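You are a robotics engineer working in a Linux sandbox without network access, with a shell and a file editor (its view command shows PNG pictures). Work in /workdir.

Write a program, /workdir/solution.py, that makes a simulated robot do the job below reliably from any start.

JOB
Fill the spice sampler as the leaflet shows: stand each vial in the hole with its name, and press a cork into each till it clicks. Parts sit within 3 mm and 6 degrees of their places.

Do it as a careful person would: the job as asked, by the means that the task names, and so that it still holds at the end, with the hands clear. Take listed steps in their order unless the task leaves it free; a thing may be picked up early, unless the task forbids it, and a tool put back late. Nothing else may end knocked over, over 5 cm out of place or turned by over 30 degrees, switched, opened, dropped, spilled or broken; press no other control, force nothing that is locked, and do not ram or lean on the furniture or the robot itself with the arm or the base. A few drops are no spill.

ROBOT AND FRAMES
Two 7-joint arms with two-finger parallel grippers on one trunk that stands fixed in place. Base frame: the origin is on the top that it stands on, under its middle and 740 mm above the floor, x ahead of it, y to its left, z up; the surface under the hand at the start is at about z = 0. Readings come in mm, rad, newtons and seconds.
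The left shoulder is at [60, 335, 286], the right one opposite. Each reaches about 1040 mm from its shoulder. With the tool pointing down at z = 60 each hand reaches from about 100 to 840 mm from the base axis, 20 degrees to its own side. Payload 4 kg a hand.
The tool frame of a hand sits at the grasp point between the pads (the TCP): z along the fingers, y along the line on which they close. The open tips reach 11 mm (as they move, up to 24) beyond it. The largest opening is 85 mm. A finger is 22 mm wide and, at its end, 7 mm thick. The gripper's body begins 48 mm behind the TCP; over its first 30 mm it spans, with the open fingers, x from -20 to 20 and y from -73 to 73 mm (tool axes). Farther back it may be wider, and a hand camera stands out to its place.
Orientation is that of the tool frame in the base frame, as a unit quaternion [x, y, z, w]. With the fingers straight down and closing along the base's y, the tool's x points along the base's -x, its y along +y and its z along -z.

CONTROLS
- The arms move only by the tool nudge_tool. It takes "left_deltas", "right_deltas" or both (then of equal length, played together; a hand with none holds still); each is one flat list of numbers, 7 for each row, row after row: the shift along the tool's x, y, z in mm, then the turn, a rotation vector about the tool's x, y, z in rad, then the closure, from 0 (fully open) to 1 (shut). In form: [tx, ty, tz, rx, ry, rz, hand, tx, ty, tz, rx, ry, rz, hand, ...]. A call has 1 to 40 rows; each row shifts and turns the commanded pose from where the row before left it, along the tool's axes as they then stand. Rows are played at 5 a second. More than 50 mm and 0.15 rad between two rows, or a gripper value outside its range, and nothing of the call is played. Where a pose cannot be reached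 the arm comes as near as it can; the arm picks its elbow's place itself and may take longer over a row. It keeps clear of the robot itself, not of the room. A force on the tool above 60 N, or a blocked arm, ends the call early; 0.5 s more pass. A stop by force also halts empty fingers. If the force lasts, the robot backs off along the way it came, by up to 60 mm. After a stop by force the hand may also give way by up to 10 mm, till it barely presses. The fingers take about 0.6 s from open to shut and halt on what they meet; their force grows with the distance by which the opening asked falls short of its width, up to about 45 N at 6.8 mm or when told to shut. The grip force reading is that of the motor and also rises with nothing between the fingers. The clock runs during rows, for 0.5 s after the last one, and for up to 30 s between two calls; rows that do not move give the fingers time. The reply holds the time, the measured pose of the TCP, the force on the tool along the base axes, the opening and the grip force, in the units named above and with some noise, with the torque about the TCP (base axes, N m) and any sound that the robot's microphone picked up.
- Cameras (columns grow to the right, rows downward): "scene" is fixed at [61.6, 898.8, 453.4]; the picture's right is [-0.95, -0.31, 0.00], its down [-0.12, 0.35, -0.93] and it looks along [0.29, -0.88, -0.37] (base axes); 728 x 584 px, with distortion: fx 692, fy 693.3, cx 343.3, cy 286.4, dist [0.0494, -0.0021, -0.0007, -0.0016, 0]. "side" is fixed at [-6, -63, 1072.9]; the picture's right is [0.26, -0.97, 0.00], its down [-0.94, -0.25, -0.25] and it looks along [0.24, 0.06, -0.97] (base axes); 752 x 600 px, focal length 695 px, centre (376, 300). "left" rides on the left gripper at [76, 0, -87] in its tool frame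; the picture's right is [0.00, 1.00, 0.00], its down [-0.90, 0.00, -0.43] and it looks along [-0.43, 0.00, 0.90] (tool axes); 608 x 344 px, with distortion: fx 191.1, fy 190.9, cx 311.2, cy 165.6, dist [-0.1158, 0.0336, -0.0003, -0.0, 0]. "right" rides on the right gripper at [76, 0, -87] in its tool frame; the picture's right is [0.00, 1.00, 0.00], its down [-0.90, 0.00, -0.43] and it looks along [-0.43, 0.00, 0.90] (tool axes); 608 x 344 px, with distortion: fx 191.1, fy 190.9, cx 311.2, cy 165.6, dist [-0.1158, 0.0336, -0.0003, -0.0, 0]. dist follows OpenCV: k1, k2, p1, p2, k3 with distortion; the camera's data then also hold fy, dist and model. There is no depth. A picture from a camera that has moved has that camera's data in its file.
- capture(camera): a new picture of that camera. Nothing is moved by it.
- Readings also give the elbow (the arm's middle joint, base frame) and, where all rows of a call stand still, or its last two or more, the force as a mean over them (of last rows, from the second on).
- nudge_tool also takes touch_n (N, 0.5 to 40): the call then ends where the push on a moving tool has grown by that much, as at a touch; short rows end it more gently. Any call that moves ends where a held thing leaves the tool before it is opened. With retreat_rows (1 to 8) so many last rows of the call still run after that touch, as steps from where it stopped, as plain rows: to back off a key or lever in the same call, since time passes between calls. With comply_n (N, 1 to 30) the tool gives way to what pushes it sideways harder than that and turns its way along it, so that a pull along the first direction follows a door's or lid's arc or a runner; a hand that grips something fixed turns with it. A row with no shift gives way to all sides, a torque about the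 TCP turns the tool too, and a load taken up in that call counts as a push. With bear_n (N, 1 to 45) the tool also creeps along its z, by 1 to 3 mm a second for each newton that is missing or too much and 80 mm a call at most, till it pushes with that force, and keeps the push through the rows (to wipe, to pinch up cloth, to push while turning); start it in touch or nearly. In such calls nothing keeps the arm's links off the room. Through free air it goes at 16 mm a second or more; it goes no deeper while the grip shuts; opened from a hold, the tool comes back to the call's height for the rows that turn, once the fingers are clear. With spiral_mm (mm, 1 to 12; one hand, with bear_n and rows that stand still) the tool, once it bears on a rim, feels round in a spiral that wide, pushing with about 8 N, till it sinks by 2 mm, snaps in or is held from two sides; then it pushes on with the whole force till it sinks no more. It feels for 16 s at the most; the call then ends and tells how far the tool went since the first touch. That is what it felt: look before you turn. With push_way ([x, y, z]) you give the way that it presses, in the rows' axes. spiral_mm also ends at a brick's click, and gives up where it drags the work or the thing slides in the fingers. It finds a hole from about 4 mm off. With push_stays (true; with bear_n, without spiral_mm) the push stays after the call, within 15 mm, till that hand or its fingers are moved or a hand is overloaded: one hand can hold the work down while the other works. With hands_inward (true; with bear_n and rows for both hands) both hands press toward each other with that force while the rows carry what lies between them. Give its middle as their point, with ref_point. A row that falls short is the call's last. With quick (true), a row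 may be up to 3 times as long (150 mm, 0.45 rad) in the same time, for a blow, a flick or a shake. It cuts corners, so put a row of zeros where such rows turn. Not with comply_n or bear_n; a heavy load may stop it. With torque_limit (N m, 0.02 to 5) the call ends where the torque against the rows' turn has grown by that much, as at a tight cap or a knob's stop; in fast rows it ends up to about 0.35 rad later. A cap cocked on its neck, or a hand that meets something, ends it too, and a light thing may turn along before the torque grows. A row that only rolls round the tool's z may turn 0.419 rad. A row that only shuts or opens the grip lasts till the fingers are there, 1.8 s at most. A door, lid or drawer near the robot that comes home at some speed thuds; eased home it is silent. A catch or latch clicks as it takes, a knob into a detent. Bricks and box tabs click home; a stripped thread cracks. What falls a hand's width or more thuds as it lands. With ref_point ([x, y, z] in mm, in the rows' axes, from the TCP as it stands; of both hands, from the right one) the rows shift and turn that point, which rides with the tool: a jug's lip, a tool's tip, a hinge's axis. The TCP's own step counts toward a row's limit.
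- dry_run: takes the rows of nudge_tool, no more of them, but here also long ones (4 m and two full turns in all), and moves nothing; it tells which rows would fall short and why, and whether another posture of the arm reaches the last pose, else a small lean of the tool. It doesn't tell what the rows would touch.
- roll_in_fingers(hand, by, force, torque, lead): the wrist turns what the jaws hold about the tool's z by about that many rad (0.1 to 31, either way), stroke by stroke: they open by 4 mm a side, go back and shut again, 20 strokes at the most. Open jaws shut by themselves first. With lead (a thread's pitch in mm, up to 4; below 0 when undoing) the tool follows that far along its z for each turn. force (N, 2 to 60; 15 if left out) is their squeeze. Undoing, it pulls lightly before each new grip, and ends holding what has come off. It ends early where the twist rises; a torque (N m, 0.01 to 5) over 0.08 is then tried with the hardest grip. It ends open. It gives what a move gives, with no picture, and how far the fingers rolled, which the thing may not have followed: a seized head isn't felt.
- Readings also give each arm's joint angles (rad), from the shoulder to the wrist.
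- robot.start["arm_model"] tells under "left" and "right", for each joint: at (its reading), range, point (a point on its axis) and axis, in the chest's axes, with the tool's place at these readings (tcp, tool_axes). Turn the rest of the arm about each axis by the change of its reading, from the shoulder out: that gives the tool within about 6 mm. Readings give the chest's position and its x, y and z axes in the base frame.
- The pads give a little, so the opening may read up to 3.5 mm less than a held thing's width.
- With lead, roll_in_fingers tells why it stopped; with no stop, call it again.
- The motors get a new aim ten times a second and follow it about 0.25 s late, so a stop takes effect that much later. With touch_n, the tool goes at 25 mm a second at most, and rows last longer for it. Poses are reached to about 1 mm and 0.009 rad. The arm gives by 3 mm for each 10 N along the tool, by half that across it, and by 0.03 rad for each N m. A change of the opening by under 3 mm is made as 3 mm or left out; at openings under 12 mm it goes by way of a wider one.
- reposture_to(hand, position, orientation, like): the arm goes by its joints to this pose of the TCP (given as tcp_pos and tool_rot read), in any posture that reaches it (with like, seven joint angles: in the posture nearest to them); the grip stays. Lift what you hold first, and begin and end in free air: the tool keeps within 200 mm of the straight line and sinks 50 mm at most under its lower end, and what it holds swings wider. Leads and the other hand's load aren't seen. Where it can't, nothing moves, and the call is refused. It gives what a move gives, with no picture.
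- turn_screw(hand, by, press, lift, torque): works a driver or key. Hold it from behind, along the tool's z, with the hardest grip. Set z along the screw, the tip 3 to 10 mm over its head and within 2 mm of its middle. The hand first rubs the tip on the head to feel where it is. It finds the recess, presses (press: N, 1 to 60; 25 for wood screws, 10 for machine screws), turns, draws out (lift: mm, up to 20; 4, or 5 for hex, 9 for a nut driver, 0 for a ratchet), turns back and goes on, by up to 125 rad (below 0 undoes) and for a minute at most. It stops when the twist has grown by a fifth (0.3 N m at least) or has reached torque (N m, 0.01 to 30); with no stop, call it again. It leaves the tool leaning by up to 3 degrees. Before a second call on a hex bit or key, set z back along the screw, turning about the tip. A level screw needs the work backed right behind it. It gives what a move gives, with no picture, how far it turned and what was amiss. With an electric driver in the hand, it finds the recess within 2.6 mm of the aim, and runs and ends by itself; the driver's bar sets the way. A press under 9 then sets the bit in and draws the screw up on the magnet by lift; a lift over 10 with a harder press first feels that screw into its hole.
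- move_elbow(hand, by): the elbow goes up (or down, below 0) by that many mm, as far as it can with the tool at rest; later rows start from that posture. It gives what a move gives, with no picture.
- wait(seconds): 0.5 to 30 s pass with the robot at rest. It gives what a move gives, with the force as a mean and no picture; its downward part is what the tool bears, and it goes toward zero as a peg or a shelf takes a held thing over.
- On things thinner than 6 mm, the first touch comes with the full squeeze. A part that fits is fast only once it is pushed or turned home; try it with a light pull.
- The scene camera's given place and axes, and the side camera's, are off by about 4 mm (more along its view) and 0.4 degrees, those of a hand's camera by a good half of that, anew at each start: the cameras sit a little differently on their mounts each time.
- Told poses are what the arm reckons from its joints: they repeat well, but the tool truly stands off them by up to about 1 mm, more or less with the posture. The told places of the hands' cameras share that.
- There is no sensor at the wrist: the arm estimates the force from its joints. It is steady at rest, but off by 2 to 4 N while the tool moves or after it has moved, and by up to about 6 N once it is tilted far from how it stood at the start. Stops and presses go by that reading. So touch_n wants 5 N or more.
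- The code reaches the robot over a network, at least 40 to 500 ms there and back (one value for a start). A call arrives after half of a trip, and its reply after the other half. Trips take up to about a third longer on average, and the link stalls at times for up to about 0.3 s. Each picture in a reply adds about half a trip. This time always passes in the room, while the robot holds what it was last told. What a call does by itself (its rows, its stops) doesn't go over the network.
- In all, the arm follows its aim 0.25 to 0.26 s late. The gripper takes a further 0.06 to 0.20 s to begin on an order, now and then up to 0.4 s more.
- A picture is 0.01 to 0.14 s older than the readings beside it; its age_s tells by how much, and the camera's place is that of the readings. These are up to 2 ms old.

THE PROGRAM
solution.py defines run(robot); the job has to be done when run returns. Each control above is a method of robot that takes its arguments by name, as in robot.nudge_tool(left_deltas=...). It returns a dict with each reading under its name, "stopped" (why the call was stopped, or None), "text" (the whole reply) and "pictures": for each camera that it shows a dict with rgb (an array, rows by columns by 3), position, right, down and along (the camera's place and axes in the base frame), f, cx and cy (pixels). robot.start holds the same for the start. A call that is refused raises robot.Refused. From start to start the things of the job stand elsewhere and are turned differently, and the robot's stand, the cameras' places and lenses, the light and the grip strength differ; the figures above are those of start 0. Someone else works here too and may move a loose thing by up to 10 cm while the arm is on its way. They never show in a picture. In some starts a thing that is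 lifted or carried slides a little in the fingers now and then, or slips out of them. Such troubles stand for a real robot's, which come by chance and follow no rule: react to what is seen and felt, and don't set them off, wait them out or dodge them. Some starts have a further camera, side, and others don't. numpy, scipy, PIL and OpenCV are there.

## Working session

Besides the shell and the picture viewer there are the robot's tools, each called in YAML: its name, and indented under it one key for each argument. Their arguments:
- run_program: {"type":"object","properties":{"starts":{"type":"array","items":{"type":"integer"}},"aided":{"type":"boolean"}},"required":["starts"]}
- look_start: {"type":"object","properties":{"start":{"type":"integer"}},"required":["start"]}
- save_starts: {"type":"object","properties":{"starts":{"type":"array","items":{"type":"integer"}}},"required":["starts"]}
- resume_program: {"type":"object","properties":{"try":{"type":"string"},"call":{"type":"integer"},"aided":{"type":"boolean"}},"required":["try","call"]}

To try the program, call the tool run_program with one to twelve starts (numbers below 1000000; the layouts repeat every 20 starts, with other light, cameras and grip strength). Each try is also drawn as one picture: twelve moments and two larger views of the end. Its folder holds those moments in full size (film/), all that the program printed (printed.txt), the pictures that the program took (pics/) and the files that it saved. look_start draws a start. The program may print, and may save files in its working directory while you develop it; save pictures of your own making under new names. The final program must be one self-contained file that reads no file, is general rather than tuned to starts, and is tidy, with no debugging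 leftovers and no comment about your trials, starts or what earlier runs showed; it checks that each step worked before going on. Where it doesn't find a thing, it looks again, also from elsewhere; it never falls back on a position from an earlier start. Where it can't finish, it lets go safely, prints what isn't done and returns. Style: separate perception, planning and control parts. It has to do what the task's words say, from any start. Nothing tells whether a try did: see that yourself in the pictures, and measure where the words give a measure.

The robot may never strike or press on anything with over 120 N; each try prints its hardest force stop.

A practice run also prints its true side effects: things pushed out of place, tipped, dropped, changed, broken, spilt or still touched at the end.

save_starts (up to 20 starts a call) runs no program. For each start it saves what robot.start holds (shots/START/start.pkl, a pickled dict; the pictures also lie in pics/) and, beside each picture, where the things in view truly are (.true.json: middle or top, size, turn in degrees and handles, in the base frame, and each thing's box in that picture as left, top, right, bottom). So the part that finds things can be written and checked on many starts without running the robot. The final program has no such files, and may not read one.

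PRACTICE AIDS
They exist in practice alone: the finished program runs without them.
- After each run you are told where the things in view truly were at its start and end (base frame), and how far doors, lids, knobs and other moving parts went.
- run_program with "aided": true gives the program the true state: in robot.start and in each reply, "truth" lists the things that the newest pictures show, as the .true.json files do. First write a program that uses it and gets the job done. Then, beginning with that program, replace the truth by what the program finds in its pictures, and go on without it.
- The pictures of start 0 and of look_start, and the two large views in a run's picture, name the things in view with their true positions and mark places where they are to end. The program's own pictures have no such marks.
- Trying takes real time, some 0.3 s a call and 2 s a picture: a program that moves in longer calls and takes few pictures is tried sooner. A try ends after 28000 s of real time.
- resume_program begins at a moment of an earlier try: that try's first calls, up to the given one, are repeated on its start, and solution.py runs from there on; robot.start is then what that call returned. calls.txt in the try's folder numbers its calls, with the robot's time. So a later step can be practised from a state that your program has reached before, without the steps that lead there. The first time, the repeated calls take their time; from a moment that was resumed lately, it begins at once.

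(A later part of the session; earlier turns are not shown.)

```bash
cd /workdir; cat src/10_view.py src/20_room.py
```

```text
# ======================================================================================
# Perception
# ======================================================================================

class View:
    """One picture with its camera. The correction (a shift in mm and a turn in mrad, both in
    the camera's axes) makes up for how the camera sits on its mount."""

    def __init__(self, picture, correction=np.zeros(6), opening=85.0):
        self.rgb = np.asarray(picture["rgb"], np.float32)
        self.size = np.array(self.rgb.shape[1::-1])
        self.focal = np.array([picture["f"], picture.get("fy", picture["f"])], float)
        self.centre = np.array([picture["cx"], picture["cy"]], float)
        self.dist = np.asarray(picture.get("dist", np.zeros(5)), float)
        self.told_position = np.asarray(picture["position"], float)
        self.told_axes = np.array([picture["right"], picture["down"], picture["along"]], float)
        self.opening = opening
        self.position, self.axes = self._placed(correction)

    def _placed(self, correction):
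        tilt = cv2.Rodrigues(np.asarray(correction[3:], float) / 1000)[0]
        return self.told_position + correction[:3] @ self.told_axes, tilt.T @ self.told_axes

    def corrected(self, correction):
        view = copy.copy(self)
        view.position, view.axes = self._placed(correction)
        return view

    def project(self, points):
        local = (np.asarray(points, float) - self.position) @ self.axes.T
        depth = np.maximum(local[..., 2], 1.0)
        x, y = np.clip(local[..., 0] / depth, -5, 5), np.clip(local[..., 1] / depth, -5, 5)
        k1, k2, p1, p2, k3 = self.dist
        r2 = np.minimum(x * x + y * y, 6.0)
        gain = 1 + r2 * (k1 + r2 * (k2 + r2 * k3))
        bent = np.stack([x * gain + 2 * p1 * x * y + p2 * (r2 + 2 * x * x),
                         y * gain + 2 * p2 * x * y + p1 * (r2 + 2 * y * y)], axis=-1)
        return self.centre + self.focal * bent

    def on_level(self, pixels, z):
        """Where the rays through these pixels meet the level z."""
        pixels = np.asarray(pixels, float)
        matrix = np.array([[self.focal[0], 0, self.centre[0]], [0, self.focal[1], self.centre[1]], [0, 0, 1]])
        flat = cv2.undistortPointsIter(pixels.reshape(-1, 1, 2), matrix, self.dist, None, None,
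                                       (cv2.TERM_CRITERIA_COUNT, 30, 0)).reshape(pixels.shape)
        rays = np.concatenate([flat, np.ones_like(flat[..., :1])], axis=-1) @ self.axes
        return self.position + rays * ((z - self.position[2]) / np.minimum(rays[..., 2:], -1e-3))

    def inside(self, pixels, margin=2):
        return np.all((pixels >= margin) & (pixels < self.size - margin), axis=-1)

    def sample(self, pixels, image=None):
        image = self.rgb if image is None else image
        grid = np.asarray(pixels, np.float32).reshape(-1, pixels.shape[-2], 2)
        values = cv2.remap(image, grid, None, cv2.INTER_LINEAR, borderMode=cv2.BORDER_REPLICATE)
        return values.reshape(pixels.shape[:-1] + image.shape[2:])

    def paint(self, mask, points, grow=0):
        """Mark the picture of the convex body with these corners."""
        pairs = np.array(list(itertools.combinations(points, 2))) if len(points) <= 8 else None
        if pairs is not None:
            steps = np.linspace(0, 1, 9)[:, None, None]
            points = (pairs[:, 0] * (1 - steps) + pairs[:, 1] * steps).reshape(-1, 3)
        ahead = (points - self.position) @ self.axes[2] > 5
        if ahead.sum() > 2:
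            hull = cv2.convexHull(np.round(self.project(points[ahead])).astype(np.int32))
            cv2.fillConvexPoly(mask, hull, 1)
            if grow:
                cv2.polylines(mask, [hull], True, 1, 2 * grow)
        return mask

    def blank(self):
        return np.zeros(self.rgb.shape[:2], np.uint8)

    def hand_mask(self):
        """The pixels that the camera's own gripper covers."""
        mask = self.blank()
        x_axis = 0.904 * -self.told_axes[1] + 0.428 * -self.told_axes[2]
        z_axis = 0.428 * -self.told_axes[1] + 0.904 * self.told_axes[2]
        axes = np.column_stack([x_axis, self.told_axes[0], z_axis])
        origin = self.told_position - axes @ CAMERA_IN_TOOL
        for low, high in finger_boxes(self.opening):
            self.paint(mask, origin + box_corners(low, high) @ axes.T, grow=1)
        return mask.astype(bool)


def level_grid(x_span, y_span, z, step):
    x, y = np.meshgrid(np.arange(*x_span, step), np.arange(*y_span, step), indexing="ij")
    return np.stack([x, y, np.full_like(x, z)], axis=-1)


def mosaic(views, grid):
    """The colour that the views show at the grid's points; the nearer view counts more."""
    total, weight = np.zeros(grid.shape), np.zeros(grid.shape[:-1])
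    for view in views:
        pixels = view.project(grid)
        seen = view.inside(pixels) & (view.sample(pixels, view.hand_mask().astype(np.float32)) < 0.01)
        share = seen * (300 / np.linalg.norm(grid - view.position, axis=-1)) ** 8
        total += share[..., None] * view.sample(pixels)
        weight += share
    return (total / np.maximum(weight, 1e-12)[..., None]).astype(np.float32), weight > 0


def find_edges(view, image, points, outward, reach):
    """Look for a rise of the image's value across each model point, within reach pixels of it.

    Returns the pixels found, the directions across the edges and the rises."""
    pixels = view.project(points)
    across = unit(view.project(points + 0.1 * outward) - pixels)
    along = unit(view.project(points + 0.1 * np.cross(UP, outward)) - pixels)
    across = unit(across - along * np.sum(across * along, axis=-1, keepdims=True))
    steps = np.arange(-reach - 1, reach + 1.01, 0.5)
    profile = view.sample(pixels[:, None] + steps[:, None] * across[:, None], image)
    rise = profile[:, 3:] + profile[:, 2:-1] - profile[:, 1:-2] - profile[:, :-3]
    best = rise[:, 1:-1].argmax(axis=1) + 1
    before, peak, after = (rise[np.arange(len(rise)), best + k] for k in (-1, 0, 1))
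    shift = steps[best] + 0.75 + 0.25 * (before - after) / np.minimum(before - 2 * peak + after, -1e-6)
    valid = (peak >= before) & (peak >= after) & view.inside(pixels, reach + 2)
    return pixels + np.where(valid, shift, 0)[:, None] * across, across, peak * valid


# ---- The rack ------------------------------------------------------------------------

def rack_outline():
    """Points on the rims of the holes and of the labels, each with its outward direction."""
    angles = np.arange(24) * np.pi / 12
    ring = np.column_stack([np.cos(angles), np.sin(angles)])
    holes = [(HOLE_RADIUS * d + [0, Rack.hole_y(i)], d) for i in range(HOLES) for d in ring]
    labels = []
    for y in Rack.hole_y(np.arange(HOLES)):
        for side, x in zip((-1, 1), LABEL_SPAN_X):
            labels += [((x, y + along), (side, 0)) for along in np.linspace(-15, 15, 6)]
            labels += [((np.mean(LABEL_SPAN_X) + along, y + side * LABEL_HALF_WIDTH), (0, side))
                       for along in np.linspace(-6, 6, 4)]
    return np.array(holes, float), np.array(labels, float)


def rack_edges(view, rack, reach, hidden):
    """The rack's rims in a view: their places on the rack, their pixels, and the directions across."""
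    found = []
    for outline, image in zip(rack_outline(), (view.rgb[..., 0], view.rgb.min(axis=2))):
        points = rack.to_base(outline[:, 0])
        outward = rack.to_base(outline[:, 0] + outline[:, 1]) - points
        pixels, across, rise = find_edges(view, np.ascontiguousarray(image), points, outward, reach)
        good = (rise > 14) & (view.sample(pixels, hidden.astype(np.float32)) < 0.01)
        good &= unit(view.position - points)[:, 2] > 0.45
        found.append((outline[good, 0], pixels[good], across[good]))
    return [np.vstack(column) for column in zip(*found)]


def edge_misses(view, rack, edges, z=RACK_TOP):
    places, pixels, across = edges
    return np.sum((view.project(rack.to_base(places, z)) - pixels) * across, axis=1)


def find_rack(views):
    """Search the table for the row of dark holes with the labels beside it; None if it is not there."""
    step = 3.0
    grid = level_grid((40, 600), (-520, 520), RACK_TOP, step)
    colour, seen = mosaic(views, grid)
    logs = np.log(colour + 12)
    radius = np.hypot(*np.meshgrid(*[np.arange(-8, 9) * step] * 2))
    disc, ring = radius < 12, (radius > 17.5) & (radius < 23)
    dark = cv2.filter2D(logs[..., 0], -1, ring / ring.sum() - disc / disc.sum())
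    whole = cv2.erode(seen.astype(np.uint8), np.ones((15, 15), np.uint8))
    holes = np.clip(dark, -0.3, 0.7) * whole
    patchy = cv2.blur(logs ** 2, (15, 15)) - cv2.blur(logs, (15, 15)) ** 2
    labels = np.minimum(np.sqrt(np.maximum(patchy[..., 1:].sum(axis=2), 0)), 0.6) * whole

    best = (-np.inf, None)
    for yaw in np.radians(np.arange(-180, 180, 2.0)):
        score = 0
        for image, x in ((holes, 0.0), (labels, np.mean(LABEL_SPAN_X))):
            for dx, dy, _ in Rack(0, 0, yaw).to_base([(x, Rack.hole_y(i)) for i in range(HOLES)]) / step:
                score = score + np.roll(image, (-round(dx), -round(dy)), axis=(0, 1))
        cell = np.unravel_index(score.argmax(), score.shape)
        best = max(best, (score[cell], Rack(*grid[cell][:2], yaw)), key=lambda entry: entry[0])
    return best[1] if best[0] > 0.7 * HOLES else None


def calibrate(views, rack, correction):
    """Fit the rack's place and one hand camera's correction to several views of the rack.

    Returns both, and the share of the rims that were found where they should be."""
    state = np.concatenate([[rack.x, rack.y, rack.yaw], correction])
    hidden = [view.hand_mask() for view in views]
    for reach in (7, 5, 3, 2, 1.5):
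        edges = [rack_edges(view.corrected(state[3:]), Rack(*state[:3]), reach, mask)
                 for view, mask in zip(views, hidden)]

        def misses(s):
            fits = [edge_misses(view.corrected(s[3:]), Rack(*s[:3]), e) for view, e in zip(views, edges)]
            return np.concatenate(fits + [s[3:] / 12])

        fit = least_squares(misses, state, loss="cauchy", f_scale=0.25 * reach, x_scale="jac")
        state = fit.x
    share = np.sum(np.abs(fit.fun) < 0.6) / (len(views) * sum(map(len, rack_outline())))
    return replace(rack, x=state[0], y=state[1], yaw=state[2]), state[3:], share


def refit_rack(view, rack, hidden):
    """The rack as this very view shows it: it takes up the small errors of the arm's own reckoning."""
    state = np.array([rack.x, rack.y, rack.yaw])
    for reach in (3, 1.5):
        edges = rack_edges(view, Rack(*state), reach, hidden)
        if len(edges[0]) < 30:
            return rack

        def misses(s):
            return np.append(edge_misses(view, Rack(*s), edges), (s[2] - rack.yaw) * 500)

        state = least_squares(misses, state, loss="cauchy", f_scale=0.4, x_scale="jac").x
    if np.hypot(state[0] - rack.x, state[1] - rack.y) > 3:
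        return rack
    return replace(rack, x=state[0], y=state[1], yaw=state[2])


def read_labels(views, rack):
    """The name beside each hole, told by its label's colour."""
    spots = np.array(list(itertools.product((-8.5, -7.5, 7.5, 8.5), np.linspace(-18, 18, 13))))
    margins = np.array([(x, y) for x in (LABEL_SPAN_X[0] - 1, LABEL_SPAN_X[1] + 1) for y in range(-150, 151, 6)])
    places = np.array([spots + [np.mean(LABEL_SPAN_X), Rack.hole_y(i)] for i in range(HOLES)])
    colours = np.median(mosaic(views, rack.to_base(places))[0], axis=1)
    white = np.percentile(mosaic(views, rack.to_base(margins)[None])[0][0], 80, axis=0)
    seen = np.log(colours / white * 225 + 20)
    printed = np.log(np.array(list(NAME_COLOURS.values())) + 20.0)
    gap = seen[:, None] - printed[None]
    shade = gap.mean(axis=2, keepdims=True)
    _, order = linear_sum_assignment(np.sum((gap - 0.6 * shade) ** 2, axis=2))
    return tuple(list(NAME_COLOURS)[k] for k in order)


# ---- The room ------------------------------------------------------------------------

def rise_along(image, axis, cells):
    """How much greater the image is just ahead of each cell than just behind it."""
    kernel = np.repeat([-1.0, 0.0, 1.0], (cells, 1, cells)) / cells
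    return cv2.filter2D(image, -1, kernel[:, None] if axis == 0 else kernel[None])


def median_where(image, valid, axis):
    """The median of the valid cells along an axis; 0 where there are too few."""
    return np.ma.median(np.ma.array(image, mask=~valid), axis=axis).filled(0) * (valid.sum(axis=axis) > 12)


def find_leaflet(grid, brighter, step):
    """The board's lower edge: a line of the board's width where the table turns to white paper."""
    edge = np.clip(brighter, -0.1, 0.7) - 0.25
    across = np.arange(-LEAFLET_WIDTH / 2, LEAFLET_WIDTH / 2 + 1, 2 * step)
    best = (0.15, None)
    for yaw in np.radians(np.arange(-20, 21)):
        shifts = np.round(Leaflet(0, 0, yaw).board(across, 0.0)[:, :2] / step).astype(int)
        score = np.mean([np.roll(edge, -shift, axis=(0, 1)) for shift in shifts], axis=0)
        cell = np.unravel_index(score.argmax(), score.shape)
        best = max(best, (score[cell], Leaflet(*grid[cell][:2], yaw)), key=lambda entry: entry[0])
    return best[1]


def find_room(views, rack):
    """The walls, the leaflet and other bulky things, from what the views show at the table's level."""
    step = 4.0
    grid = level_grid((100, 900), (-820, 900), 0.0, step)
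    x, y = grid[..., 0], grid[..., 1]
    colour, seen = mosaic(views, grid)
    logs = np.log(colour + 10)
    light = logs.mean(axis=2)
    sure = cv2.erode(seen.astype(np.uint8), np.ones((9, 9), np.uint8)).astype(bool)
    tint = logs - light[..., None]
    tint -= np.median(tint[seen & (x < 450) & (np.abs(y) < 450)], axis=0)

    room = Room()
    middle = sure & (x > 150) & (x < 450)
    wall = median_where(-rise_along(light, 1, 3), middle, 0) * (y[0] < -400)
    room.right_wall = y[0, wall.argmax()] if wall.max() > 0.12 else y[middle].min()
    other_top = (median_where(np.linalg.norm(tint, axis=2), middle, 0) > 0.11) & (y[0] > 400)
    room.left_edge = y[0, other_top.argmax()] if other_top.any() else y[middle].max()

    between_sides = (y > room.right_wall + 20) & (y < room.left_edge - 20)
    brighter = rise_along(light, 0, 3)
    before_wall = between_sides & (x > rack.x + 60) & (x < rack.x + 330)
    room.leaflet = find_leaflet(grid, brighter * (sure & before_wall), step)
    beside = sure & between_sides
    if room.leaflet:
        beside &= np.abs(y - room.leaflet.y) > LEAFLET_WIDTH / 2 + 40
    wall = median_where(brighter, beside, 1) * (x[:, 0] > rack.x + 200)
    room.back_wall = x[wall.argmax(), 0] if wall.max() > 0.08 else x[sure].max()

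    bulky = beside & (np.linalg.norm(tint, axis=2) > 0.2) & (x < room.back_wall + 60)
    bulky = cv2.morphologyEx(bulky.astype(np.uint8), cv2.MORPH_CLOSE, np.ones((3, 3), np.uint8))
    count, labels = cv2.connectedComponents(bulky)
    cores = cv2.erode(bulky, np.ones((15, 15), np.uint8))
    room.boxes = tuple((grid[labels == k].min(axis=0), grid[labels == k].max(axis=0) + BULKY_HEIGHT * UP)
                       for k in range(1, count) if cores[labels == k].any())
    return room
```

```bash
cd /workdir; cat src/60_job.py
```

```text
# ======================================================================================
# The job
# ======================================================================================

SURVEY_HEIGHT, CLOSE_HEIGHT, PARK_HEIGHT = 220.0, 150.0, 340.0
PRESS_FORCES = (25.0, 35.0, 45.0)
MOST_TRIES = 12


class Job:
    def __init__(self, robot):
        self.robot = robot
        self.arms = {hand: Arm(robot, hand) for hand in HANDS}
        self.scene = Scene()
        self.planner = Planner(robot.start, self.scene)
        self.clicked = set()
        self.first_force = 0

    # ---- Getting about ---------------------------------------------------------------

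    def other(self, arm):
        return self.arms[HANDS[arm.hand == "left"]]

    def way_to(self, arm, goal):
        """The corners of a free way to that pose, the last one straight under the one before; or None."""
        goal = wind_up(arm.hand, goal)
        body = hand_points(round(arm.width))
        if arm.held:
            body = np.vstack([body, part_points(arm.held)])
        found = goal is not None and self.planner.route(
            arm.hand, arm.joints, arm.pose, goal, body, self.other(arm).joints)
        return found[0][1:] if found and arm.can_go(found[0]) else None

    def travel(self, arm, goal):
        """Go to a pose in free air; tell whether there was a way."""
        way = self.way_to(arm, goal)
        if way:
            arm.go(way)
        return bool(way)

    def rise(self, arm):
        """Go straight up till the hand, and what it holds, is above all parts."""
        body = part_points(arm.held) if arm.held else hand_points(round(arm.width))
        lowest = arm.position[2] + (body @ arm.axes[2]).min()
        if lowest < TRAVEL_FLOOR - 2:
            arm.go([at_height(arm.pose, arm.pose[2] + TRAVEL_FLOOR - lowest)])

    def park_pose(self, arm):
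        y = 480.0 if arm.hand == "left" else max(self.scene.room.right_wall + 115, -480.0)
        return wind_up(arm.hand, np.array([420.0, y, PARK_HEIGHT, SIDE[arm.hand] * np.pi / 2, 0.0]))

    def park(self, arm):
        """Put an arm where it is out of the other one's way."""
        pose = self.park_pose(arm)
        if np.linalg.norm((arm.pose - pose)[:3]) > 20 and not self.travel(arm, pose):
            self.reset_posture(arm)

    def reset_posture(self, arm):
        """Lift an arm above the leaflet and park it with its elbow on top."""
        arm.go([at_height(arm.pose, max(arm.pose[2], PARK_HEIGHT))])
        pose = self.park_pose(arm)
        arm.reset_posture(pose, self.planner.posture(arm.hand, pose))

    # ---- Looking ---------------------------------------------------------------------

    def views_from(self, arm, poses):
        self.park(self.other(arm))
        return [arm.look() for pose in poses if self.travel(arm, pose)]

    def sweep(self, x):
        """Pictures of the whole table from a row of places along it, by hand."""
        views = {}
        last = self.scene.room.right_wall + 110
        for hand, row in (("right", np.linspace(40, last, 4)), ("left", np.linspace(-40, 560, 5))):
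            arm = self.arms[hand]
            if abs(arm.pose[1] - row[-1]) < abs(arm.pose[1] - row[0]):
                row = row[::-1]
            views[hand] = self.views_from(arm, [np.array([x, y, SURVEY_HEIGHT, SIDE[hand] * np.pi / 2, 0]) for y in row])
        return views

    def get_bearings(self):
        """Find the rack and the room, and learn how the two cameras sit."""
        scene, views = self.scene, {hand: [] for hand in HANDS}
        for arm in self.arms.values():
            self.reset_posture(arm)
        for x in (310, 220, 390):
            for hand, more in self.sweep(x).items():
                views[hand] += more
            scene.rack = find_rack(views["left"] + views["right"])
            if scene.rack:
                break
        else:
            raise Trouble("the rack was not found")
        scene.room = find_room(views["left"] + views["right"], scene.rack)
        racks = []
        for hand, arm in self.arms.items():
            spots = zip(scene.rack.to_base([(-15, -90), (-15, 90), (-15, 0)]), (0.3, 1.0, 1.35))
            views[hand] += self.views_from(
                arm, [look_pose(spot, SIDE[hand] * np.pi * turns, CLOSE_HEIGHT) for spot, turns in spots])
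            rack, arm.correction, share = calibrate(views[hand], scene.rack, arm.correction)
            if share < 0.3:
                raise Trouble(f"the {hand} camera does not show the rack clearly")
            views[hand] = [view.corrected(arm.correction) for view in views[hand]]
            racks.append((rack.x, rack.y, rack.yaw))
        views = views["left"] + views["right"]
        scene.rack = Rack(*np.mean(racks, axis=0))
        scene.rack.names = read_labels(views, scene.rack)
        scene.room = find_room(views, scene.rack)
        find_parts(views, scene)

    def look_round(self, x):
        views = self.sweep(x)
        find_parts(views["left"] + views["right"], self.scene)

    def check_place(self, arm, part):
        """Look at a part from where the hand is, and put its place right."""
        seen = refit_part([arm.look()], part, self.scene)
        if seen is None:
            raise Trouble(f"the {part.name} is not where it was")
        shift = np.linalg.norm(part_points(seen).mean(axis=0) - part_points(part).mean(axis=0))
        swing = np.linalg.norm(seen.axis - part.axis)
        part.foot, part.axis = seen.foot, seen.axis
        return shift + 30 * swing

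    # ---- Handling a part -------------------------------------------------------------

    def first_possible(self, transfers, part):
        """The first of these transfers that the arms can carry out from where they are, and the way to it."""
        for hand in dict.fromkeys(transfer.hand for transfer in transfers):
            arm = self.arms[hand]
            self.park(self.other(arm))
            arm.open_to(opening_for(part))
            for transfer in self.planner.varied([transfer for transfer in transfers if transfer.hand == hand]):
                ways = self.planner.both_ways(transfer, part, arm.joints, arm.pose, self.other(arm).joints)
                if ways and arm.can_go(ways[0] + ways[1]):
                    return transfer, ways[0][1:]
        return None

    def pick(self, arm, part, transfer, way):
        """Take the part. Returns False, having not touched it, where it lies otherwise than planned."""
        arm.go(way[:-1])
        if self.check_place(arm, part) > 6:
            return False
        grip = regrip_pose(part, transfer.grip)
        arm.go([at_height(grip, arm.pose[2])])
        if arm.feel_to(grip, 5) and arm.position[2] > grip[2] + 3:
            raise Trouble(f"the fingers met something on their way to the {part.name}")
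        if self.check_place(arm, part) > 5:
            self.rise(arm)
            return False
        arm.shut()
        if abs(arm.width - 2 * part.radius) > 3.5:
            raise Trouble(f"the fingers did not get hold of the {part.name}")
        arm.held = squared_up(part.seen_from(arm.position, arm.axes))
        arm.look()
        self.scene.loose.remove(part)
        self.rise(arm)
        return True

    def carry(self, arm, targets, yaw):
        """Bring the held part above one of the targets. Returns it and the pose that puts the part there."""
        obstacles = Obstacles(self.scene)
        for target in targets:
            poses = self.planner.releases(arm.hand, arm.held, target, obstacles)
            for _, pose in sorted(poses, key=lambda entry: entry[0] + 5 * abs(entry[1][3] - yaw))[:8]:
                way = self.way_to(arm, pose)
                if way:
                    arm.go(way[:-1])
                    return target, pose
        raise Trouble(f"there is no way to carry the {arm.held.name} there")

    def lower_onto_table(self, arm, target, pose):
        if not arm.feel_to(at_height(pose, pose[2] + 14), 5):
            arm.feel_to(at_height(pose, pose[2] - 4), 2)
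        self.let_go(arm)
        self.scene.loose.append(target)

    def let_go(self, arm):
        arm.open_to(opening_for(arm.held))
        self.rise(arm)

    def lower_into_rack(self, arm, hole, pose):
        """Put the held vial into its hole, or the held cork into the vial there."""
        name = arm.held.name
        depth = PLUG_LENGTH if arm.held.is_cork else RACK_TOP - HOLE_FLOOR
        floor = self.scene.goal(name, hole).foot[2]
        clicks = arm.clicks
        for _ in range(3):
            if arm.feel_to(at_height(arm.pose, arm.pose[2] + floor + depth + 12 - arm.load.foot[2]), 5):
                arm.go([at_height(arm.pose, arm.pose[2] + 12)])
            view = arm.look()
            arm.held = refit_held(view, arm.held, arm.position, arm.axes, self.scene)
            aim = refit_rack(view, self.scene.rack, covered(view, self.scene, arm.load)).hole(hole, floor)
            for height, step in ((depth + 5, 4), (-8, 2)):
                pose = arm.pose + np.append(aim + height * UP - arm.load.foot, (0, 0))
                if arm.feel_to(pose, step):
                    break
            if arm.load.foot[2] > floor + depth / 2:
                arm.press(12, spiral_mm=4)
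            if arm.load.foot[2] < floor + depth / 2:
                self.let_go(arm)
                self.scene.placed.append(self.scene.goal(name, hole))
                if name == "cork" and arm.clicks > clicks:
                    self.clicked.add(hole)
                return
            arm.shift(30)
        raise Trouble(f"the {name} does not go in")

    def move_one(self, name, holes):
        """Move a part of that name to one of the holes, or else a step nearer to that."""
        for arm in self.arms.values():
            if self.planner.is_cramped(arm.hand, arm.joints):
                self.reset_posture(arm)
        goals = [self.scene.goal(name, hole) for hole in holes]
        parts = [part for part in self.scene.loose if part.name == name]
        for part, transfers in self.planner.all_choices(parts, goals):
            found = self.first_possible(transfers, part)
            if found:
                transfer, way = found
                arm = self.arms[transfer.hand]
                if self.pick(arm, part, transfer, way):
                    target, pose = self.carry(arm, [transfer.target], transfer.release[3])
                    if target in goals:
                        self.lower_into_rack(arm, holes[goals.index(target)], pose)
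                    else:
                        self.lower_onto_table(arm, target, pose)
                return
        for arm in self.arms.values():
            self.reset_posture(arm)
        raise Trouble(f"there is no way to take the {name}" if parts else f"the {name} is not to be seen")

    def press_cork(self, hole):
        """Press the cork that sits in that vial with the shut finger tips, till it clicks."""
        top = self.scene.goal("cork", hole).point(CORK_LENGTH + tip_reach(0))
        for arm in sorted(self.arms.values(), key=lambda arm: np.linalg.norm(arm.position - top)):
            poses = [np.array([*(top + 16 * UP), yaw, 0.0]) for yaw in np.append(arm.pose[3], YAWS)]
            rated = self.planner.rated(arm.hand, poses, hand_points(0), Obstacles(self.scene))
            if rated:
                self.park(self.other(arm))
            for _, pose in sorted(rated, key=lambda entry: abs(entry[1][3] - arm.pose[3]))[:6]:
                if self.travel(arm, pose):
                    return self.bear_on_cork(arm, hole, top)
        raise Trouble("there is no way to press the cork")

    def bear_on_cork(self, arm, hole, top):
        arm.shut()
        clicks = arm.clicks
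        if not arm.feel_to(at_height(arm.pose, top[2] - 6), 2) or abs(arm.position[2] - top[2]) > 5:
            raise Trouble("the cork does not sit in the vial")
        for self.first_force in range(self.first_force, len(PRESS_FORCES)):
            if arm.clicks == clicks:
                arm.press(PRESS_FORCES[self.first_force])
            if arm.clicks > clicks:
                self.clicked.add(hole)
                break
        if hole not in self.clicked:
            arm.shift(-3)
            if arm.clicks > clicks:
                self.clicked.add(hole)
        arm.shift(45)
        if hole not in self.clicked:
            raise Trouble("the cork did not click")

    def free_hands(self):
        """Set down what a hand still holds, and lift both hands."""
        for arm in self.arms.values():
            if arm.held:
                self.rise(arm)
                axes = [UP] if arm.load.axis[2] > 0.3 else [heading(yaw) for yaw in YAWS[::3]]
                self.lower_onto_table(arm, *self.carry(arm, self.planner.resting(arm.load, axes), arm.pose[3]))
            elif 10 < arm.width < 2 * CORK_RADIUS + 4:
                arm.open_to(arm.width + FINGER_PLAY)
            self.rise(arm)

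    # ---- The steps -------------------------------------------------------------------

    def empty_holes(self, name):
        """The holes that still lack a part of that name."""
        holes = range(HOLES) if name == "cork" else [self.scene.rack.names.index(name)]
        return [hole for hole in holes if not any(
            np.linalg.norm(part.foot - self.scene.goal(name, hole).foot) < 10 for part in self.scene.placed)]

    def next_step(self):
        """What is to be done next, by the leaflet; None when all is done."""
        for name in itertools.chain(*LEAFLET_STEPS):
            if self.empty_holes(name):
                return lambda: self.move_one(name, self.empty_holes(name))
        unpressed = set(range(HOLES)) - set(self.empty_holes("cork")) - self.clicked
        if unpressed:
            return lambda: self.press_cork(min(unpressed))
        if self.empty_holes("cork"):
            return lambda: self.move_one("cork", self.empty_holes("cork"))
        return None

    def do(self):
        self.get_bearings()
        rows = itertools.cycle((310, 220, 390))
        tries, progress, unsure = 0, 0, False
        while tries < MOST_TRIES:
            try:
                if unsure:
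                    self.free_hands()
                    self.look_round(next(rows))
                    unsure = False
                step = self.next_step()
                if step is None:
                    return
                step()
            except (Trouble, self.robot.Refused) as trouble:
                print(f"Looking again: {trouble}")
                unsure = True
            done = len(self.scene.placed) + len(self.clicked)
            tries, progress = (0 if done > progress else tries + 1), max(done, progress)
        raise Trouble("a step failed again and again")


def run(robot):
    job = Job(robot)
    try:
        job.do()
        print("The sampler is filled and corked.")
    except Trouble as trouble:
        print(f"Not finished: {trouble}")
    for arm in job.arms.values():
        job.park(arm)
```

```bash
cd /workdir; cat src/40_plan.py src/50_control.py
```

```text
# ======================================================================================
# Planning
# ======================================================================================

LEAST_GAP, EASY_GAP = 2.5, 14.0       # between the hand and anything else
TRAVEL_FLOOR = 124.0                  # nothing that travels hangs lower than this
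FINGER_PLAY = 12.0                    # the fingers open this much wider than a part
GRIP_INSET = 11.0                     # from the finger tips to the point that they grip
GRIP_HEIGHT = {True: 19.0, False: 69.0}
WRIST_RANGE = (262.0, 705.0)          # from the shoulder
YAWS = np.radians(np.arange(0, 360, 15))
PITCHES = np.radians((0, 15, -15, 30, -30, 45, -45, 60))
STEEPEST_RELEASE = np.radians(50)


def between(start, end, step):
    start, end = np.asarray(start, float), np.asarray(end, float)
    return np.linspace(start, end, int(np.ceil(np.linalg.norm(end - start) / step)) + 1)


def box_surface(low, high, step, margin=0.0):
    ticks = [between([a - margin], [b + margin], step).ravel() for a, b in zip(low, high)]
    outer = np.ones([len(t) for t in ticks], bool)
    outer[1:-1, 1:-1, 1:-1] = False
    return np.stack(np.meshgrid(*ticks, indexing="ij"), axis=-1)[outer]


@lru_cache(maxsize=None)
def hand_points(opening):
    """Points all over the hand, in the tool frame; what lies far from the tips has a margin."""
    fingers = [box_surface(low, high, 8 if high[2] > 0 else 13) for low, high in finger_boxes(opening)]
    fittings = [box_surface(low, high, 16, margin=3) for low, high in HAND_FITTINGS]
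    body = [(HAND_RADIUS + 3) * heading(a) + z * UP for a in YAWS[::2] for z in np.arange(-100, -300, -25)]
    return np.vstack(fingers + fittings + [body])


def part_points(part):
    across = np.linalg.svd(part.axis[None])[2][1:]
    ring = part.radius * np.column_stack([np.cos(YAWS[::3]), np.sin(YAWS[::3])]) @ across
    return np.vstack([point + ring for point in between(part.foot, part.point(part.length), 20)])


def dense(way, step, turn_step):
    """The poses along a way, in steps no longer than these; a pose given twice makes a pause."""
    poses = []
    for start, end in zip(way, way[1:]):
        length = max(np.linalg.norm((end - start)[:3]) / step, np.linalg.norm((end - start)[3:]) / turn_step)
        poses += list(np.linspace(start, end, max(1, int(np.ceil(length))) + 1)[1:])
    return poses


class Obstacles:
    """What a hand has to keep clear of: upright posts, convex solids and balls."""

    def __init__(self, scene, without=None, balls=()):
        room = scene.room
        posts = [(*shoulder[:2], COLUMN_RADIUS + 6, shoulder[2] + 60) for shoulder in SHOULDERS.values()]
        posts.append((0.0, 0.0, MAST_FOOT_RADIUS + 2, MAST_FOOT_TOP))
        for part in scene.loose + scene.placed:
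            if part is not without:
                for x, y, z in between(part.foot, part.point(part.length), 12 if part.lying else 100):
                    posts.append((x, y, part.radius, z + part.radius * part.lying))
        bodies = [(box_corners(*MAST_BRACKET), 3.0)] + [(box_corners(*box), 5.0) for box in room.boxes]
        if room.leaflet:
            bodies.append((room.leaflet.corners(), 8.0))
        if scene.rack:
            bodies.append((scene.rack.corners(), 0.0))
        self.solids = [ConvexHull(corners).equations - [0, 0, 0, margin] for corners, margin in bodies]
        self.solids += [np.array([[0, 1, 0, -room.right_wall - 15]]), np.array([[-1, 0, 0, room.back_wall - 15]])]
        self.posts = np.array(posts)
        self.balls = np.array([(*centre, MAST_POLE_RADIUS + 8) for centre in between(*MAST_POLE, 25)] + list(balls))

    def distances(self, points, reach=EASY_GAP):
        """How far each point is from the nearest obstacle, up to that reach."""
        low, high = points.min(axis=0) - reach, points.max(axis=0) + reach
        distance = np.full(len(points), reach)
        for x, y, radius, top in self.posts:
            if low[2] < top and low[0] - radius < x < high[0] + radius and low[1] - radius < y < high[1] + radius:
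                beside = np.hypot(points[:, 0] - x, points[:, 1] - y) - radius
                distance = np.minimum(distance, np.maximum(beside, points[:, 2] - top))
        centres, radii = self.balls[:, :3], self.balls[:, 3:]
        for ball in self.balls[np.all((centres > low - radii) & (centres < high + radii), axis=1)]:
            distance = np.minimum(distance, np.linalg.norm(points - ball[:3], axis=1) - ball[3])
        for planes in self.solids:
            if np.all(planes[:, :3] @ (low + high) - np.abs(planes[:, :3]) @ (high - low) < -2 * planes[:, 3]):
                distance = np.minimum(distance, (planes[:, :3] @ points.T + planes[:, 3:]).max(axis=0))
        return distance

    def gap(self, pose, body):
        """The least distance of a body (points in the tool frame) at that pose of the hand."""
        points = pose[:3] + body @ tool_axes(pose).T
        return -1.0 if points[:, 2].min() < -1 else self.distances(points).min()


class Kinematics:
    """One arm's joints, and how they follow the tool: each step by the least motion."""

    def __init__(self, model, chest):
        self.at, self.limits = np.array(model["at"]), np.array(model["range"]) + [0.06, -0.06]
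        self.pivots, self.shafts = np.array(model["point"]) + chest, np.array(model["axis"])
        self.tcp, self.axes = np.array(model["tcp"]) + chest, np.array(model["tool_axes"]).T

    def chain(self, joints):
        """The TCP, the tool's axes, and each joint's pivot and shaft."""
        rotation, shift, pivots, shafts = np.eye(3), np.zeros(3), [], []
        for pivot, shaft, angle in zip(self.pivots, self.shafts, joints - self.at):
            pivots.append(rotation @ pivot + shift)
            shafts.append(rotation @ shaft)
            rotation = rotation @ turn(shaft, angle)
            shift = pivots[-1] - rotation @ pivot
        return rotation @ self.tcp + shift, rotation @ self.axes, np.array(pivots), np.array(shafts)

    def step(self, joints, pose):
        """The joints at a pose near by."""
        for _ in range(2):
            tcp, axes, pivots, shafts = self.chain(joints)
            jacobian = np.vstack([np.cross(shafts, tcp - pivots).T / 1000, shafts.T])
            error = np.append((pose[:3] - tcp) / 1000, rotvec(tool_axes(pose) @ axes.T))
            joints = joints + jacobian.T @ np.linalg.solve(jacobian @ jacobian.T + 1e-5 * np.eye(6), error)
        return joints

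    def allows(self, joints):
        return np.all((joints > self.limits[:, 0]) & (joints < self.limits[:, 1]))

    def links(self, joints):
        """Points along the upper arm and the forearm, from above the shoulder to the wrist."""
        shoulder, elbow, wrist = self.chain(joints)[2][[1, 3, 5]]
        return np.vstack([between((shoulder + elbow) / 2, elbow, 45), between(elbow, wrist, 45)])

    def balls(self, joints):
        """This arm as an obstacle to the other one."""
        tcp, axes, pivots, _ = self.chain(joints)
        line = np.vstack([between(pivots[1], pivots[3], 45), self.links(joints), between(pivots[5], tcp, 45)])
        hand = [(*(tcp + axes @ (0, 0, -60)), 95.0), (*(tcp + axes @ (60, 0, -115)), 80.0)]
        return [(*point, LINK_RADIUS + 20) for point in line] + hand


def stance(hand, pose):
    """The wrist as seen from the shoulder, its bearing, and how far the last joint is wound (0 to 2 pi)."""
    wrist = pose[:3] - WRIST_BEHIND_TCP * tool_axes(pose)[:, 2] - SHOULDERS[hand]
    bearing = np.arctan2(wrist[1], wrist[0])
    return wrist, bearing, (SIDE[hand] * (pose[3] - bearing)) % (2 * np.pi)


def wind_up(hand, pose):
    """The pose with its yaw wound to where the last joint has it; None if that arm cannot take it."""
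    wrist, bearing, wound = stance(hand, pose)
    if not WRIST_RANGE[0] < np.linalg.norm(wrist) < WRIST_RANGE[1] or abs(wound - np.pi) > 2.75 or abs(bearing) > 2:
        return None
    return np.array([*pose[:3], bearing + SIDE[hand] * wound, pose[4]])


def look_pose(point, yaw, z):
    """The pose from which the hand's camera has that point in its free field of view."""
    return np.array([*(point + (CAMERA_IN_TOOL[0] - 0.14 * (z + 87 - point[2])) * heading(yaw))[:2], z, yaw, 0.0])


def lean(axis, yaw):
    """How far an axis leans from upright toward that heading."""
    return np.arctan2(axis @ heading(yaw), axis[2])


def yaws_along(part):
    """The yaws at which the fingers close square to the part's axis."""
    return np.arctan2(part.axis[1], part.axis[0]) + np.array([0, np.pi]) if part.lying else YAWS


def grip_pose(part, yaw, pitch):
    """Where the hand stands to grip a vial near its mouth, or a cork by its head."""
    pose = np.array([0.0, 0.0, 0.0, yaw, pitch])
    point = part.point(GRIP_HEIGHT[part.is_cork])
    pose[:3] = point - (tip_reach(2 * part.radius) - GRIP_INSET) * tool_axes(pose)[:, 2]
    lowest = point[2] - GRIP_INSET * np.cos(pitch) - PAD_HALF_WIDTH * abs(np.sin(pitch))
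    return at_height(pose, pose[2] + max(0.0, 2.5 - lowest))


def regrip_pose(part, planned):
    """The planned grip, fitted to where the part now lies."""
    yaw = planned[3]
    if part.lying:
        yaw += wrap(2 * (yaws_along(part)[0] - yaw)) / 2
    return grip_pose(part, yaw, planned[4])


def squared_up(held):
    """A part (in the tool frame) as the pads turn and centre it when they close."""
    point, axis = held.point(GRIP_HEIGHT[held.is_cork]) * (1, 0, 1), unit(held.axis * (1, 0, 1))
    return replace(held, foot=point - GRIP_HEIGHT[held.is_cork] * axis, axis=axis)


def release_pose(held, target, yaw):
    """Where the hand stands when the held part (in the tool frame) is at the target."""
    pose = np.array([0.0, 0.0, 0.0, yaw, wrap(lean(target.axis, yaw) - np.arctan2(-held.axis[0], -held.axis[2]))])
    pose[:3] = target.foot - tool_axes(pose) @ held.foot
    return pose


def opening_for(part):
    return 2 * part.radius + FINGER_PLAY


@dataclass
class Transfer:
    """One way to move a part: the hand, where it grips, and where it lets go at the target."""
    hand: str
    grip: np.ndarray
    release: np.ndarray
    target: Part
    cost: float


class Planner:
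    """Chooses grasps and ways in the scene as it is known at the moment."""

    def __init__(self, start, scene):
        self.scene = scene
        self.kinematics = {hand: Kinematics(start["arm_model"][hand], start["chest position"]) for hand in HANDS}

    @staticmethod
    def rated(hand, poses, body, obstacles):
        """The poses that this hand can take, the best first, each with its cost."""
        found = []
        for pose in poses:
            pose = wind_up(hand, pose)
            if pose is not None and wind_up(hand, at_height(pose, pose[2] + 110)) is not None:
                gap = obstacles.gap(pose, body)
                if gap >= LEAST_GAP:
                    wrist, _, wound = stance(hand, pose)
                    strain = 0.1 * (wound - np.pi) ** 2 + max(0.0, np.hypot(*wrist[:2]) - 450) / 150
                    found.append((12 / gap + 3 * abs(pose[4]) + strain, pose))
        return sorted(found, key=lambda entry: entry[0])

    def releases(self, hand, held, target, obstacles):
        poses = [release_pose(held, target, yaw) for yaw in yaws_along(target)]
        poses = [pose for pose in poses if abs(pose[4]) < STEEPEST_RELEASE]
        return self.rated(hand, poses, hand_points(opening_for(held)), obstacles)

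    def transfers(self, part, targets, without=None):
        """The ways to bring a part to one of the targets in a single grasp, the best first."""
        obstacles = Obstacles(self.scene, without or part)
        found = []
        for hand, pitch in itertools.product(HANDS, PITCHES):
            poses = [grip_pose(part, yaw, pitch) for yaw in yaws_along(part)]
            grips = self.rated(hand, poses, hand_points(opening_for(part)), obstacles)[:8]
            for target in targets:
                releases = None
                for grip_cost, grip in grips:
                    if releases is None or part.lying:
                        releases = self.releases(hand, part.seen_from(grip[:3], tool_axes(grip)), target, obstacles)
                    found += [Transfer(hand, grip, pose, target, grip_cost + cost + 0.25 * abs(pose[3] - grip[3]))
                              for cost, pose in releases[:6]]
        return sorted(found, key=lambda transfer: transfer.cost)

    def free_spots(self, part):
        """A few places on the table with room round them, the nearest first."""
        grid = level_grid((190, 521), (-400, 521), 15.0, 30.0).reshape(-1, 3)
        room = Obstacles(self.scene, part).distances(grid, reach=95.0)
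        reach = np.min([np.linalg.norm(grid[:, :2] - shoulder[:2], axis=1) for shoulder in SHOULDERS.values()], axis=0)
        cost = np.linalg.norm(grid - part.middle, axis=1) - 6 * room + 3 * np.maximum(0, 290 - reach)
        spots = []
        for index in np.argsort(cost):
            if room[index] > 45 and all(np.linalg.norm(grid[index] - spot) > 80 for spot in spots):
                spots.append(grid[index])
        return spots[:6]

    def resting(self, part, axes):
        """The part as it could be laid on the free spots, with its axis along one of these."""
        return [replace(part, foot=spot - part.length / 2 * axis, axis=axis).on_table()
                for spot in self.free_spots(part) for axis in axes]

    def by_way_of(self, part, stops, goals):
        """Transfers to those stops on the table from which the part can be brought on:
        from an upright stop to a goal, from a lying one onto its foot."""
        for stop in stops:
            transfers = self.transfers(part, [stop])
            onward = goals if stop.upright else [replace(stop, foot=stop.middle, axis=UP).on_table()]
            if transfers and self.transfers(stop, onward, without=part):
                yield part, transfers

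    def all_choices(self, parts, goals):
        """Parts, each with a list of transfers, from the most direct way on."""
        middle = np.mean([goal.foot for goal in goals], axis=0)
        parts = sorted(parts, key=lambda part: (not part.upright, np.linalg.norm(part.foot - middle)))
        for part, goal in itertools.product(parts, goals):
            yield part, self.transfers(part, [goal])
        for part in parts:
            yield from self.by_way_of(part, self.resting(part, [UP]), goals)
        for part in parts:
            if not part.upright:
                yield from self.by_way_of(part, self.resting(part, [heading(yaw) for yaw in YAWS[::3]]), goals)

    @staticmethod
    def varied(transfers):
        """The best transfers, without those that are much like a better one."""
        chosen = []
        for transfer in transfers:
            angles = np.append(transfer.grip[3:] * (1, 3), transfer.release[3])
            if len(chosen) < 20 and all(np.abs(angles - other).max() > 0.4 for other in chosen):
                chosen.append(angles)
                yield transfer

    def both_ways(self, transfer, part, joints, start, other_joints):
        """The way to the part and the way on with it; None if either is barred."""
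        body = hand_points(opening_for(part))
        there = self.route(transfer.hand, joints, start, transfer.grip, body, other_joints)
        if there is None:
            return None
        body = np.vstack([body, part_points(part.seen_from(transfer.grip[:3], tool_axes(transfer.grip)))])
        onward = self.route(transfer.hand, there[1], transfer.grip, transfer.release, body, other_joints, part)
        return onward and (there[0], onward[0])

    def posture(self, hand, pose):
        """The joints that put an upright hand at that pose with the elbow on top."""
        _, bearing, wound = stance(hand, pose)
        joints = np.array([-SIDE[hand] * bearing, 0.1, 0.0, 1.6, 0.0, 1.44, np.pi - wound])
        for _ in range(4):
            joints = self.kinematics[hand].step(joints, pose)
        return joints

    def is_cramped(self, hand, joints):
        """Whether the elbow has swung far aside, or the shoulder is wound up."""
        shoulder, elbow, wrist = self.kinematics[hand].chain(joints)[2][[1, 3, 5]]
        aside = (elbow - shoulder) @ unit(np.cross(UP, wrist - shoulder))
        return abs(aside) > 150 or max(abs(joints[0]), abs(joints[2])) > 2.3

    def route(self, hand, joints, start, goal, body, other_joints, without=None):
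        """A way from start to goal: straight up, across at a safe height, and straight down.

        Returns its corners and the joints at its end, or None."""
        other = self.kinematics[HANDS[hand == "left"]]
        obstacles = Obstacles(self.scene, without, other.balls(other_joints))
        hang = max(-(body @ tool_axes(pose)[2]).min() for pose in np.linspace(start, goal, 7))
        stops = [np.array([x, y, 0.0, *(start + goal)[3:] / 2]) for x in (220, 330) for y in range(-300, 451, 150)]
        stops.sort(key=lambda stop: np.linalg.norm((stop - start)[:2]) + np.linalg.norm((stop - goal)[:2]))
        for via, extra in [([], 0), ([], 70)] + [([stop], 0) for stop in stops[:5]]:
            across = [at_height(pose, max(pose[2], TRAVEL_FLOOR + hang + extra)) for pose in [start] + via + [goal]]
            if all(obstacles.gap(pose, body) >= LEAST_GAP for pose in dense(across, 30, 0.2)):
                end = self.follow(hand, joints, [start] + across + [goal], obstacles)
                if end is not None:
                    return [start] + across + [goal], end
        return None

    def follow(self, hand, joints, way, obstacles):
        """The joints at the end of a way; None if they come to a limit or the arm's links hit something."""
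        kinematics = self.kinematics[hand]
        for pose in dense(way, 40, 0.2):
            joints = kinematics.step(joints, pose)
            if not kinematics.allows(joints):
                return None
            if obstacles.distances(kinematics.links(joints), LINK_RADIUS).min() < LINK_RADIUS:
                return None
        return joints


# ======================================================================================
# Control
# ======================================================================================

MOST_ROWS = 40
TOUCH_N = 8.0


class Arm:
    """One arm: it plays ways as rows, and keeps what it was last told and what it last read."""

    def __init__(self, robot, hand):
        self.robot, self.hand = robot, hand
        self.closure = 0.0
        self.held = None                  # the part in the fingers, in the tool frame
        self.correction = np.zeros(6)     # of its camera
        self.clicks = 0
        self.pose = np.zeros(5)
        self._read(robot.start)
        self._take_as_told()

    def _read(self, reply):
        self.position = np.array(reply[self.hand + "_tcp_pos"], float)
        self.axes = Rotation.from_quat(reply[self.hand + "_tool_rot"]).as_matrix()
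        self.width = reply[self.hand + "_width"]
        self.joints = np.array(reply[self.hand + "_joint angles"], float)
        self.stopped = reply["stopped"]
        heard = " ".join(line for line in reply["text"].splitlines() if "heard" in line)
        self.clicks += "snap" in heard or "click" in heard

    def _take_as_told(self):
        """Go on from where the hand is, since it is not where the rows led."""
        self.told = self.position, self.axes
        yaw = np.arctan2(-self.axes[0, 1], self.axes[1, 1])
        pitch = np.arctan2(self.axes[2, 0], -self.axes[2, 2])
        self.pose = np.array([*self.position, self.pose[3] + wrap(yaw - self.pose[3]), pitch])

    def _rows(self, poses):
        position, axes = self.told
        rows = []
        for pose in poses:
            rows += [*(axes.T @ (pose[:3] - position)), *rotvec(axes.T @ tool_axes(pose)), self.closure]
            position, axes = pose[:3], tool_axes(pose)
        return {self.hand + "_deltas": [float(value) for value in rows]}

    def _play(self, poses, **options):
        """Play one call; tell whether the hand got to its last pose."""
        self._read(self.robot.nudge_tool(**self._rows(poses), **options))
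        self.pose, self.told = poses[-1], (poses[-1][:3], tool_axes(poses[-1]))
        miss = max(np.linalg.norm(self.position - self.told[0]), 150 * np.linalg.norm(self.axes - self.told[1]))
        if self.stopped or miss > 3:
            self._take_as_told()
        if self.held and self.width < 2 * self.held.radius - 10:
            self.held = None
            raise Trouble("the part slipped out of the fingers")
        return not self.stopped and miss < 20

    def can_go(self, way):
        """Ask the robot whether all of a way is in reach."""
        return "fall short" not in self.robot.dry_run(**self._rows(dense(way, 200, 0.7)[:MOST_ROWS]))["text"]

    def go(self, way):
        """Move through free air, with a pause at each corner so that none is cut."""
        corners = [pose for before, pose in zip([self.pose] + way, way) if np.abs(pose - before).max() > 0.01]
        poses = dense([self.pose] + [pose for pose in corners for _ in range(2)], 30 if self.held else 42, 0.13)
        for first in range(0, len(poses), MOST_ROWS):
            if not self._play(poses[first:first + MOST_ROWS]):
                raise Trouble(f"the {self.hand} hand did not get through")

    def feel_to(self, pose, step):
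        """Move slowly to a pose, in rows of that many mm; tell whether a touch ended it."""
        poses = dense([self.pose, pose], step, 0.03)
        return not all(self._play(poses[first:first + MOST_ROWS], touch_n=TOUCH_N)
                       for first in range(0, len(poses), MOST_ROWS))

    def press(self, force, **options):
        """Bear straight down with that force."""
        self._play([self.pose] * 5, bear_n=force, push_way=(-self.told[1][2]).tolist(), **options)
        self._take_as_told()

    def shift(self, dz):
        """Aim that much higher; under load the hand itself follows only in part."""
        self._play(dense([self.pose] + [at_height(self.pose, self.pose[2] + dz)] * 3, 15, 0.1))

    def open_to(self, opening):
        self.held = None
        self.closure = 1 - opening / WIDEST_OPENING
        if abs(self.width - opening) > 3:
            self._play([self.pose])

    def shut(self):
        self.closure = 1.0
        self._play([self.pose])

    def reset_posture(self, pose, joints):
        """Go by the joints to a pose, in the posture nearest to the given one."""
        self._read(self.robot.reposture_to(
            hand=self.hand, position=pose[:3].tolist(), like=joints.tolist(),
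            orientation=Rotation.from_matrix(tool_axes(pose)).as_quat().tolist()))
        self.pose = pose
        self._take_as_told()

    def look(self):
        return View(self.robot.capture(camera=self.hand)["pictures"][self.hand], self.correction, self.width)

    @property
    def load(self):
        """The held part, in the base frame."""
        return self.held.moved(self.position, self.axes)
```

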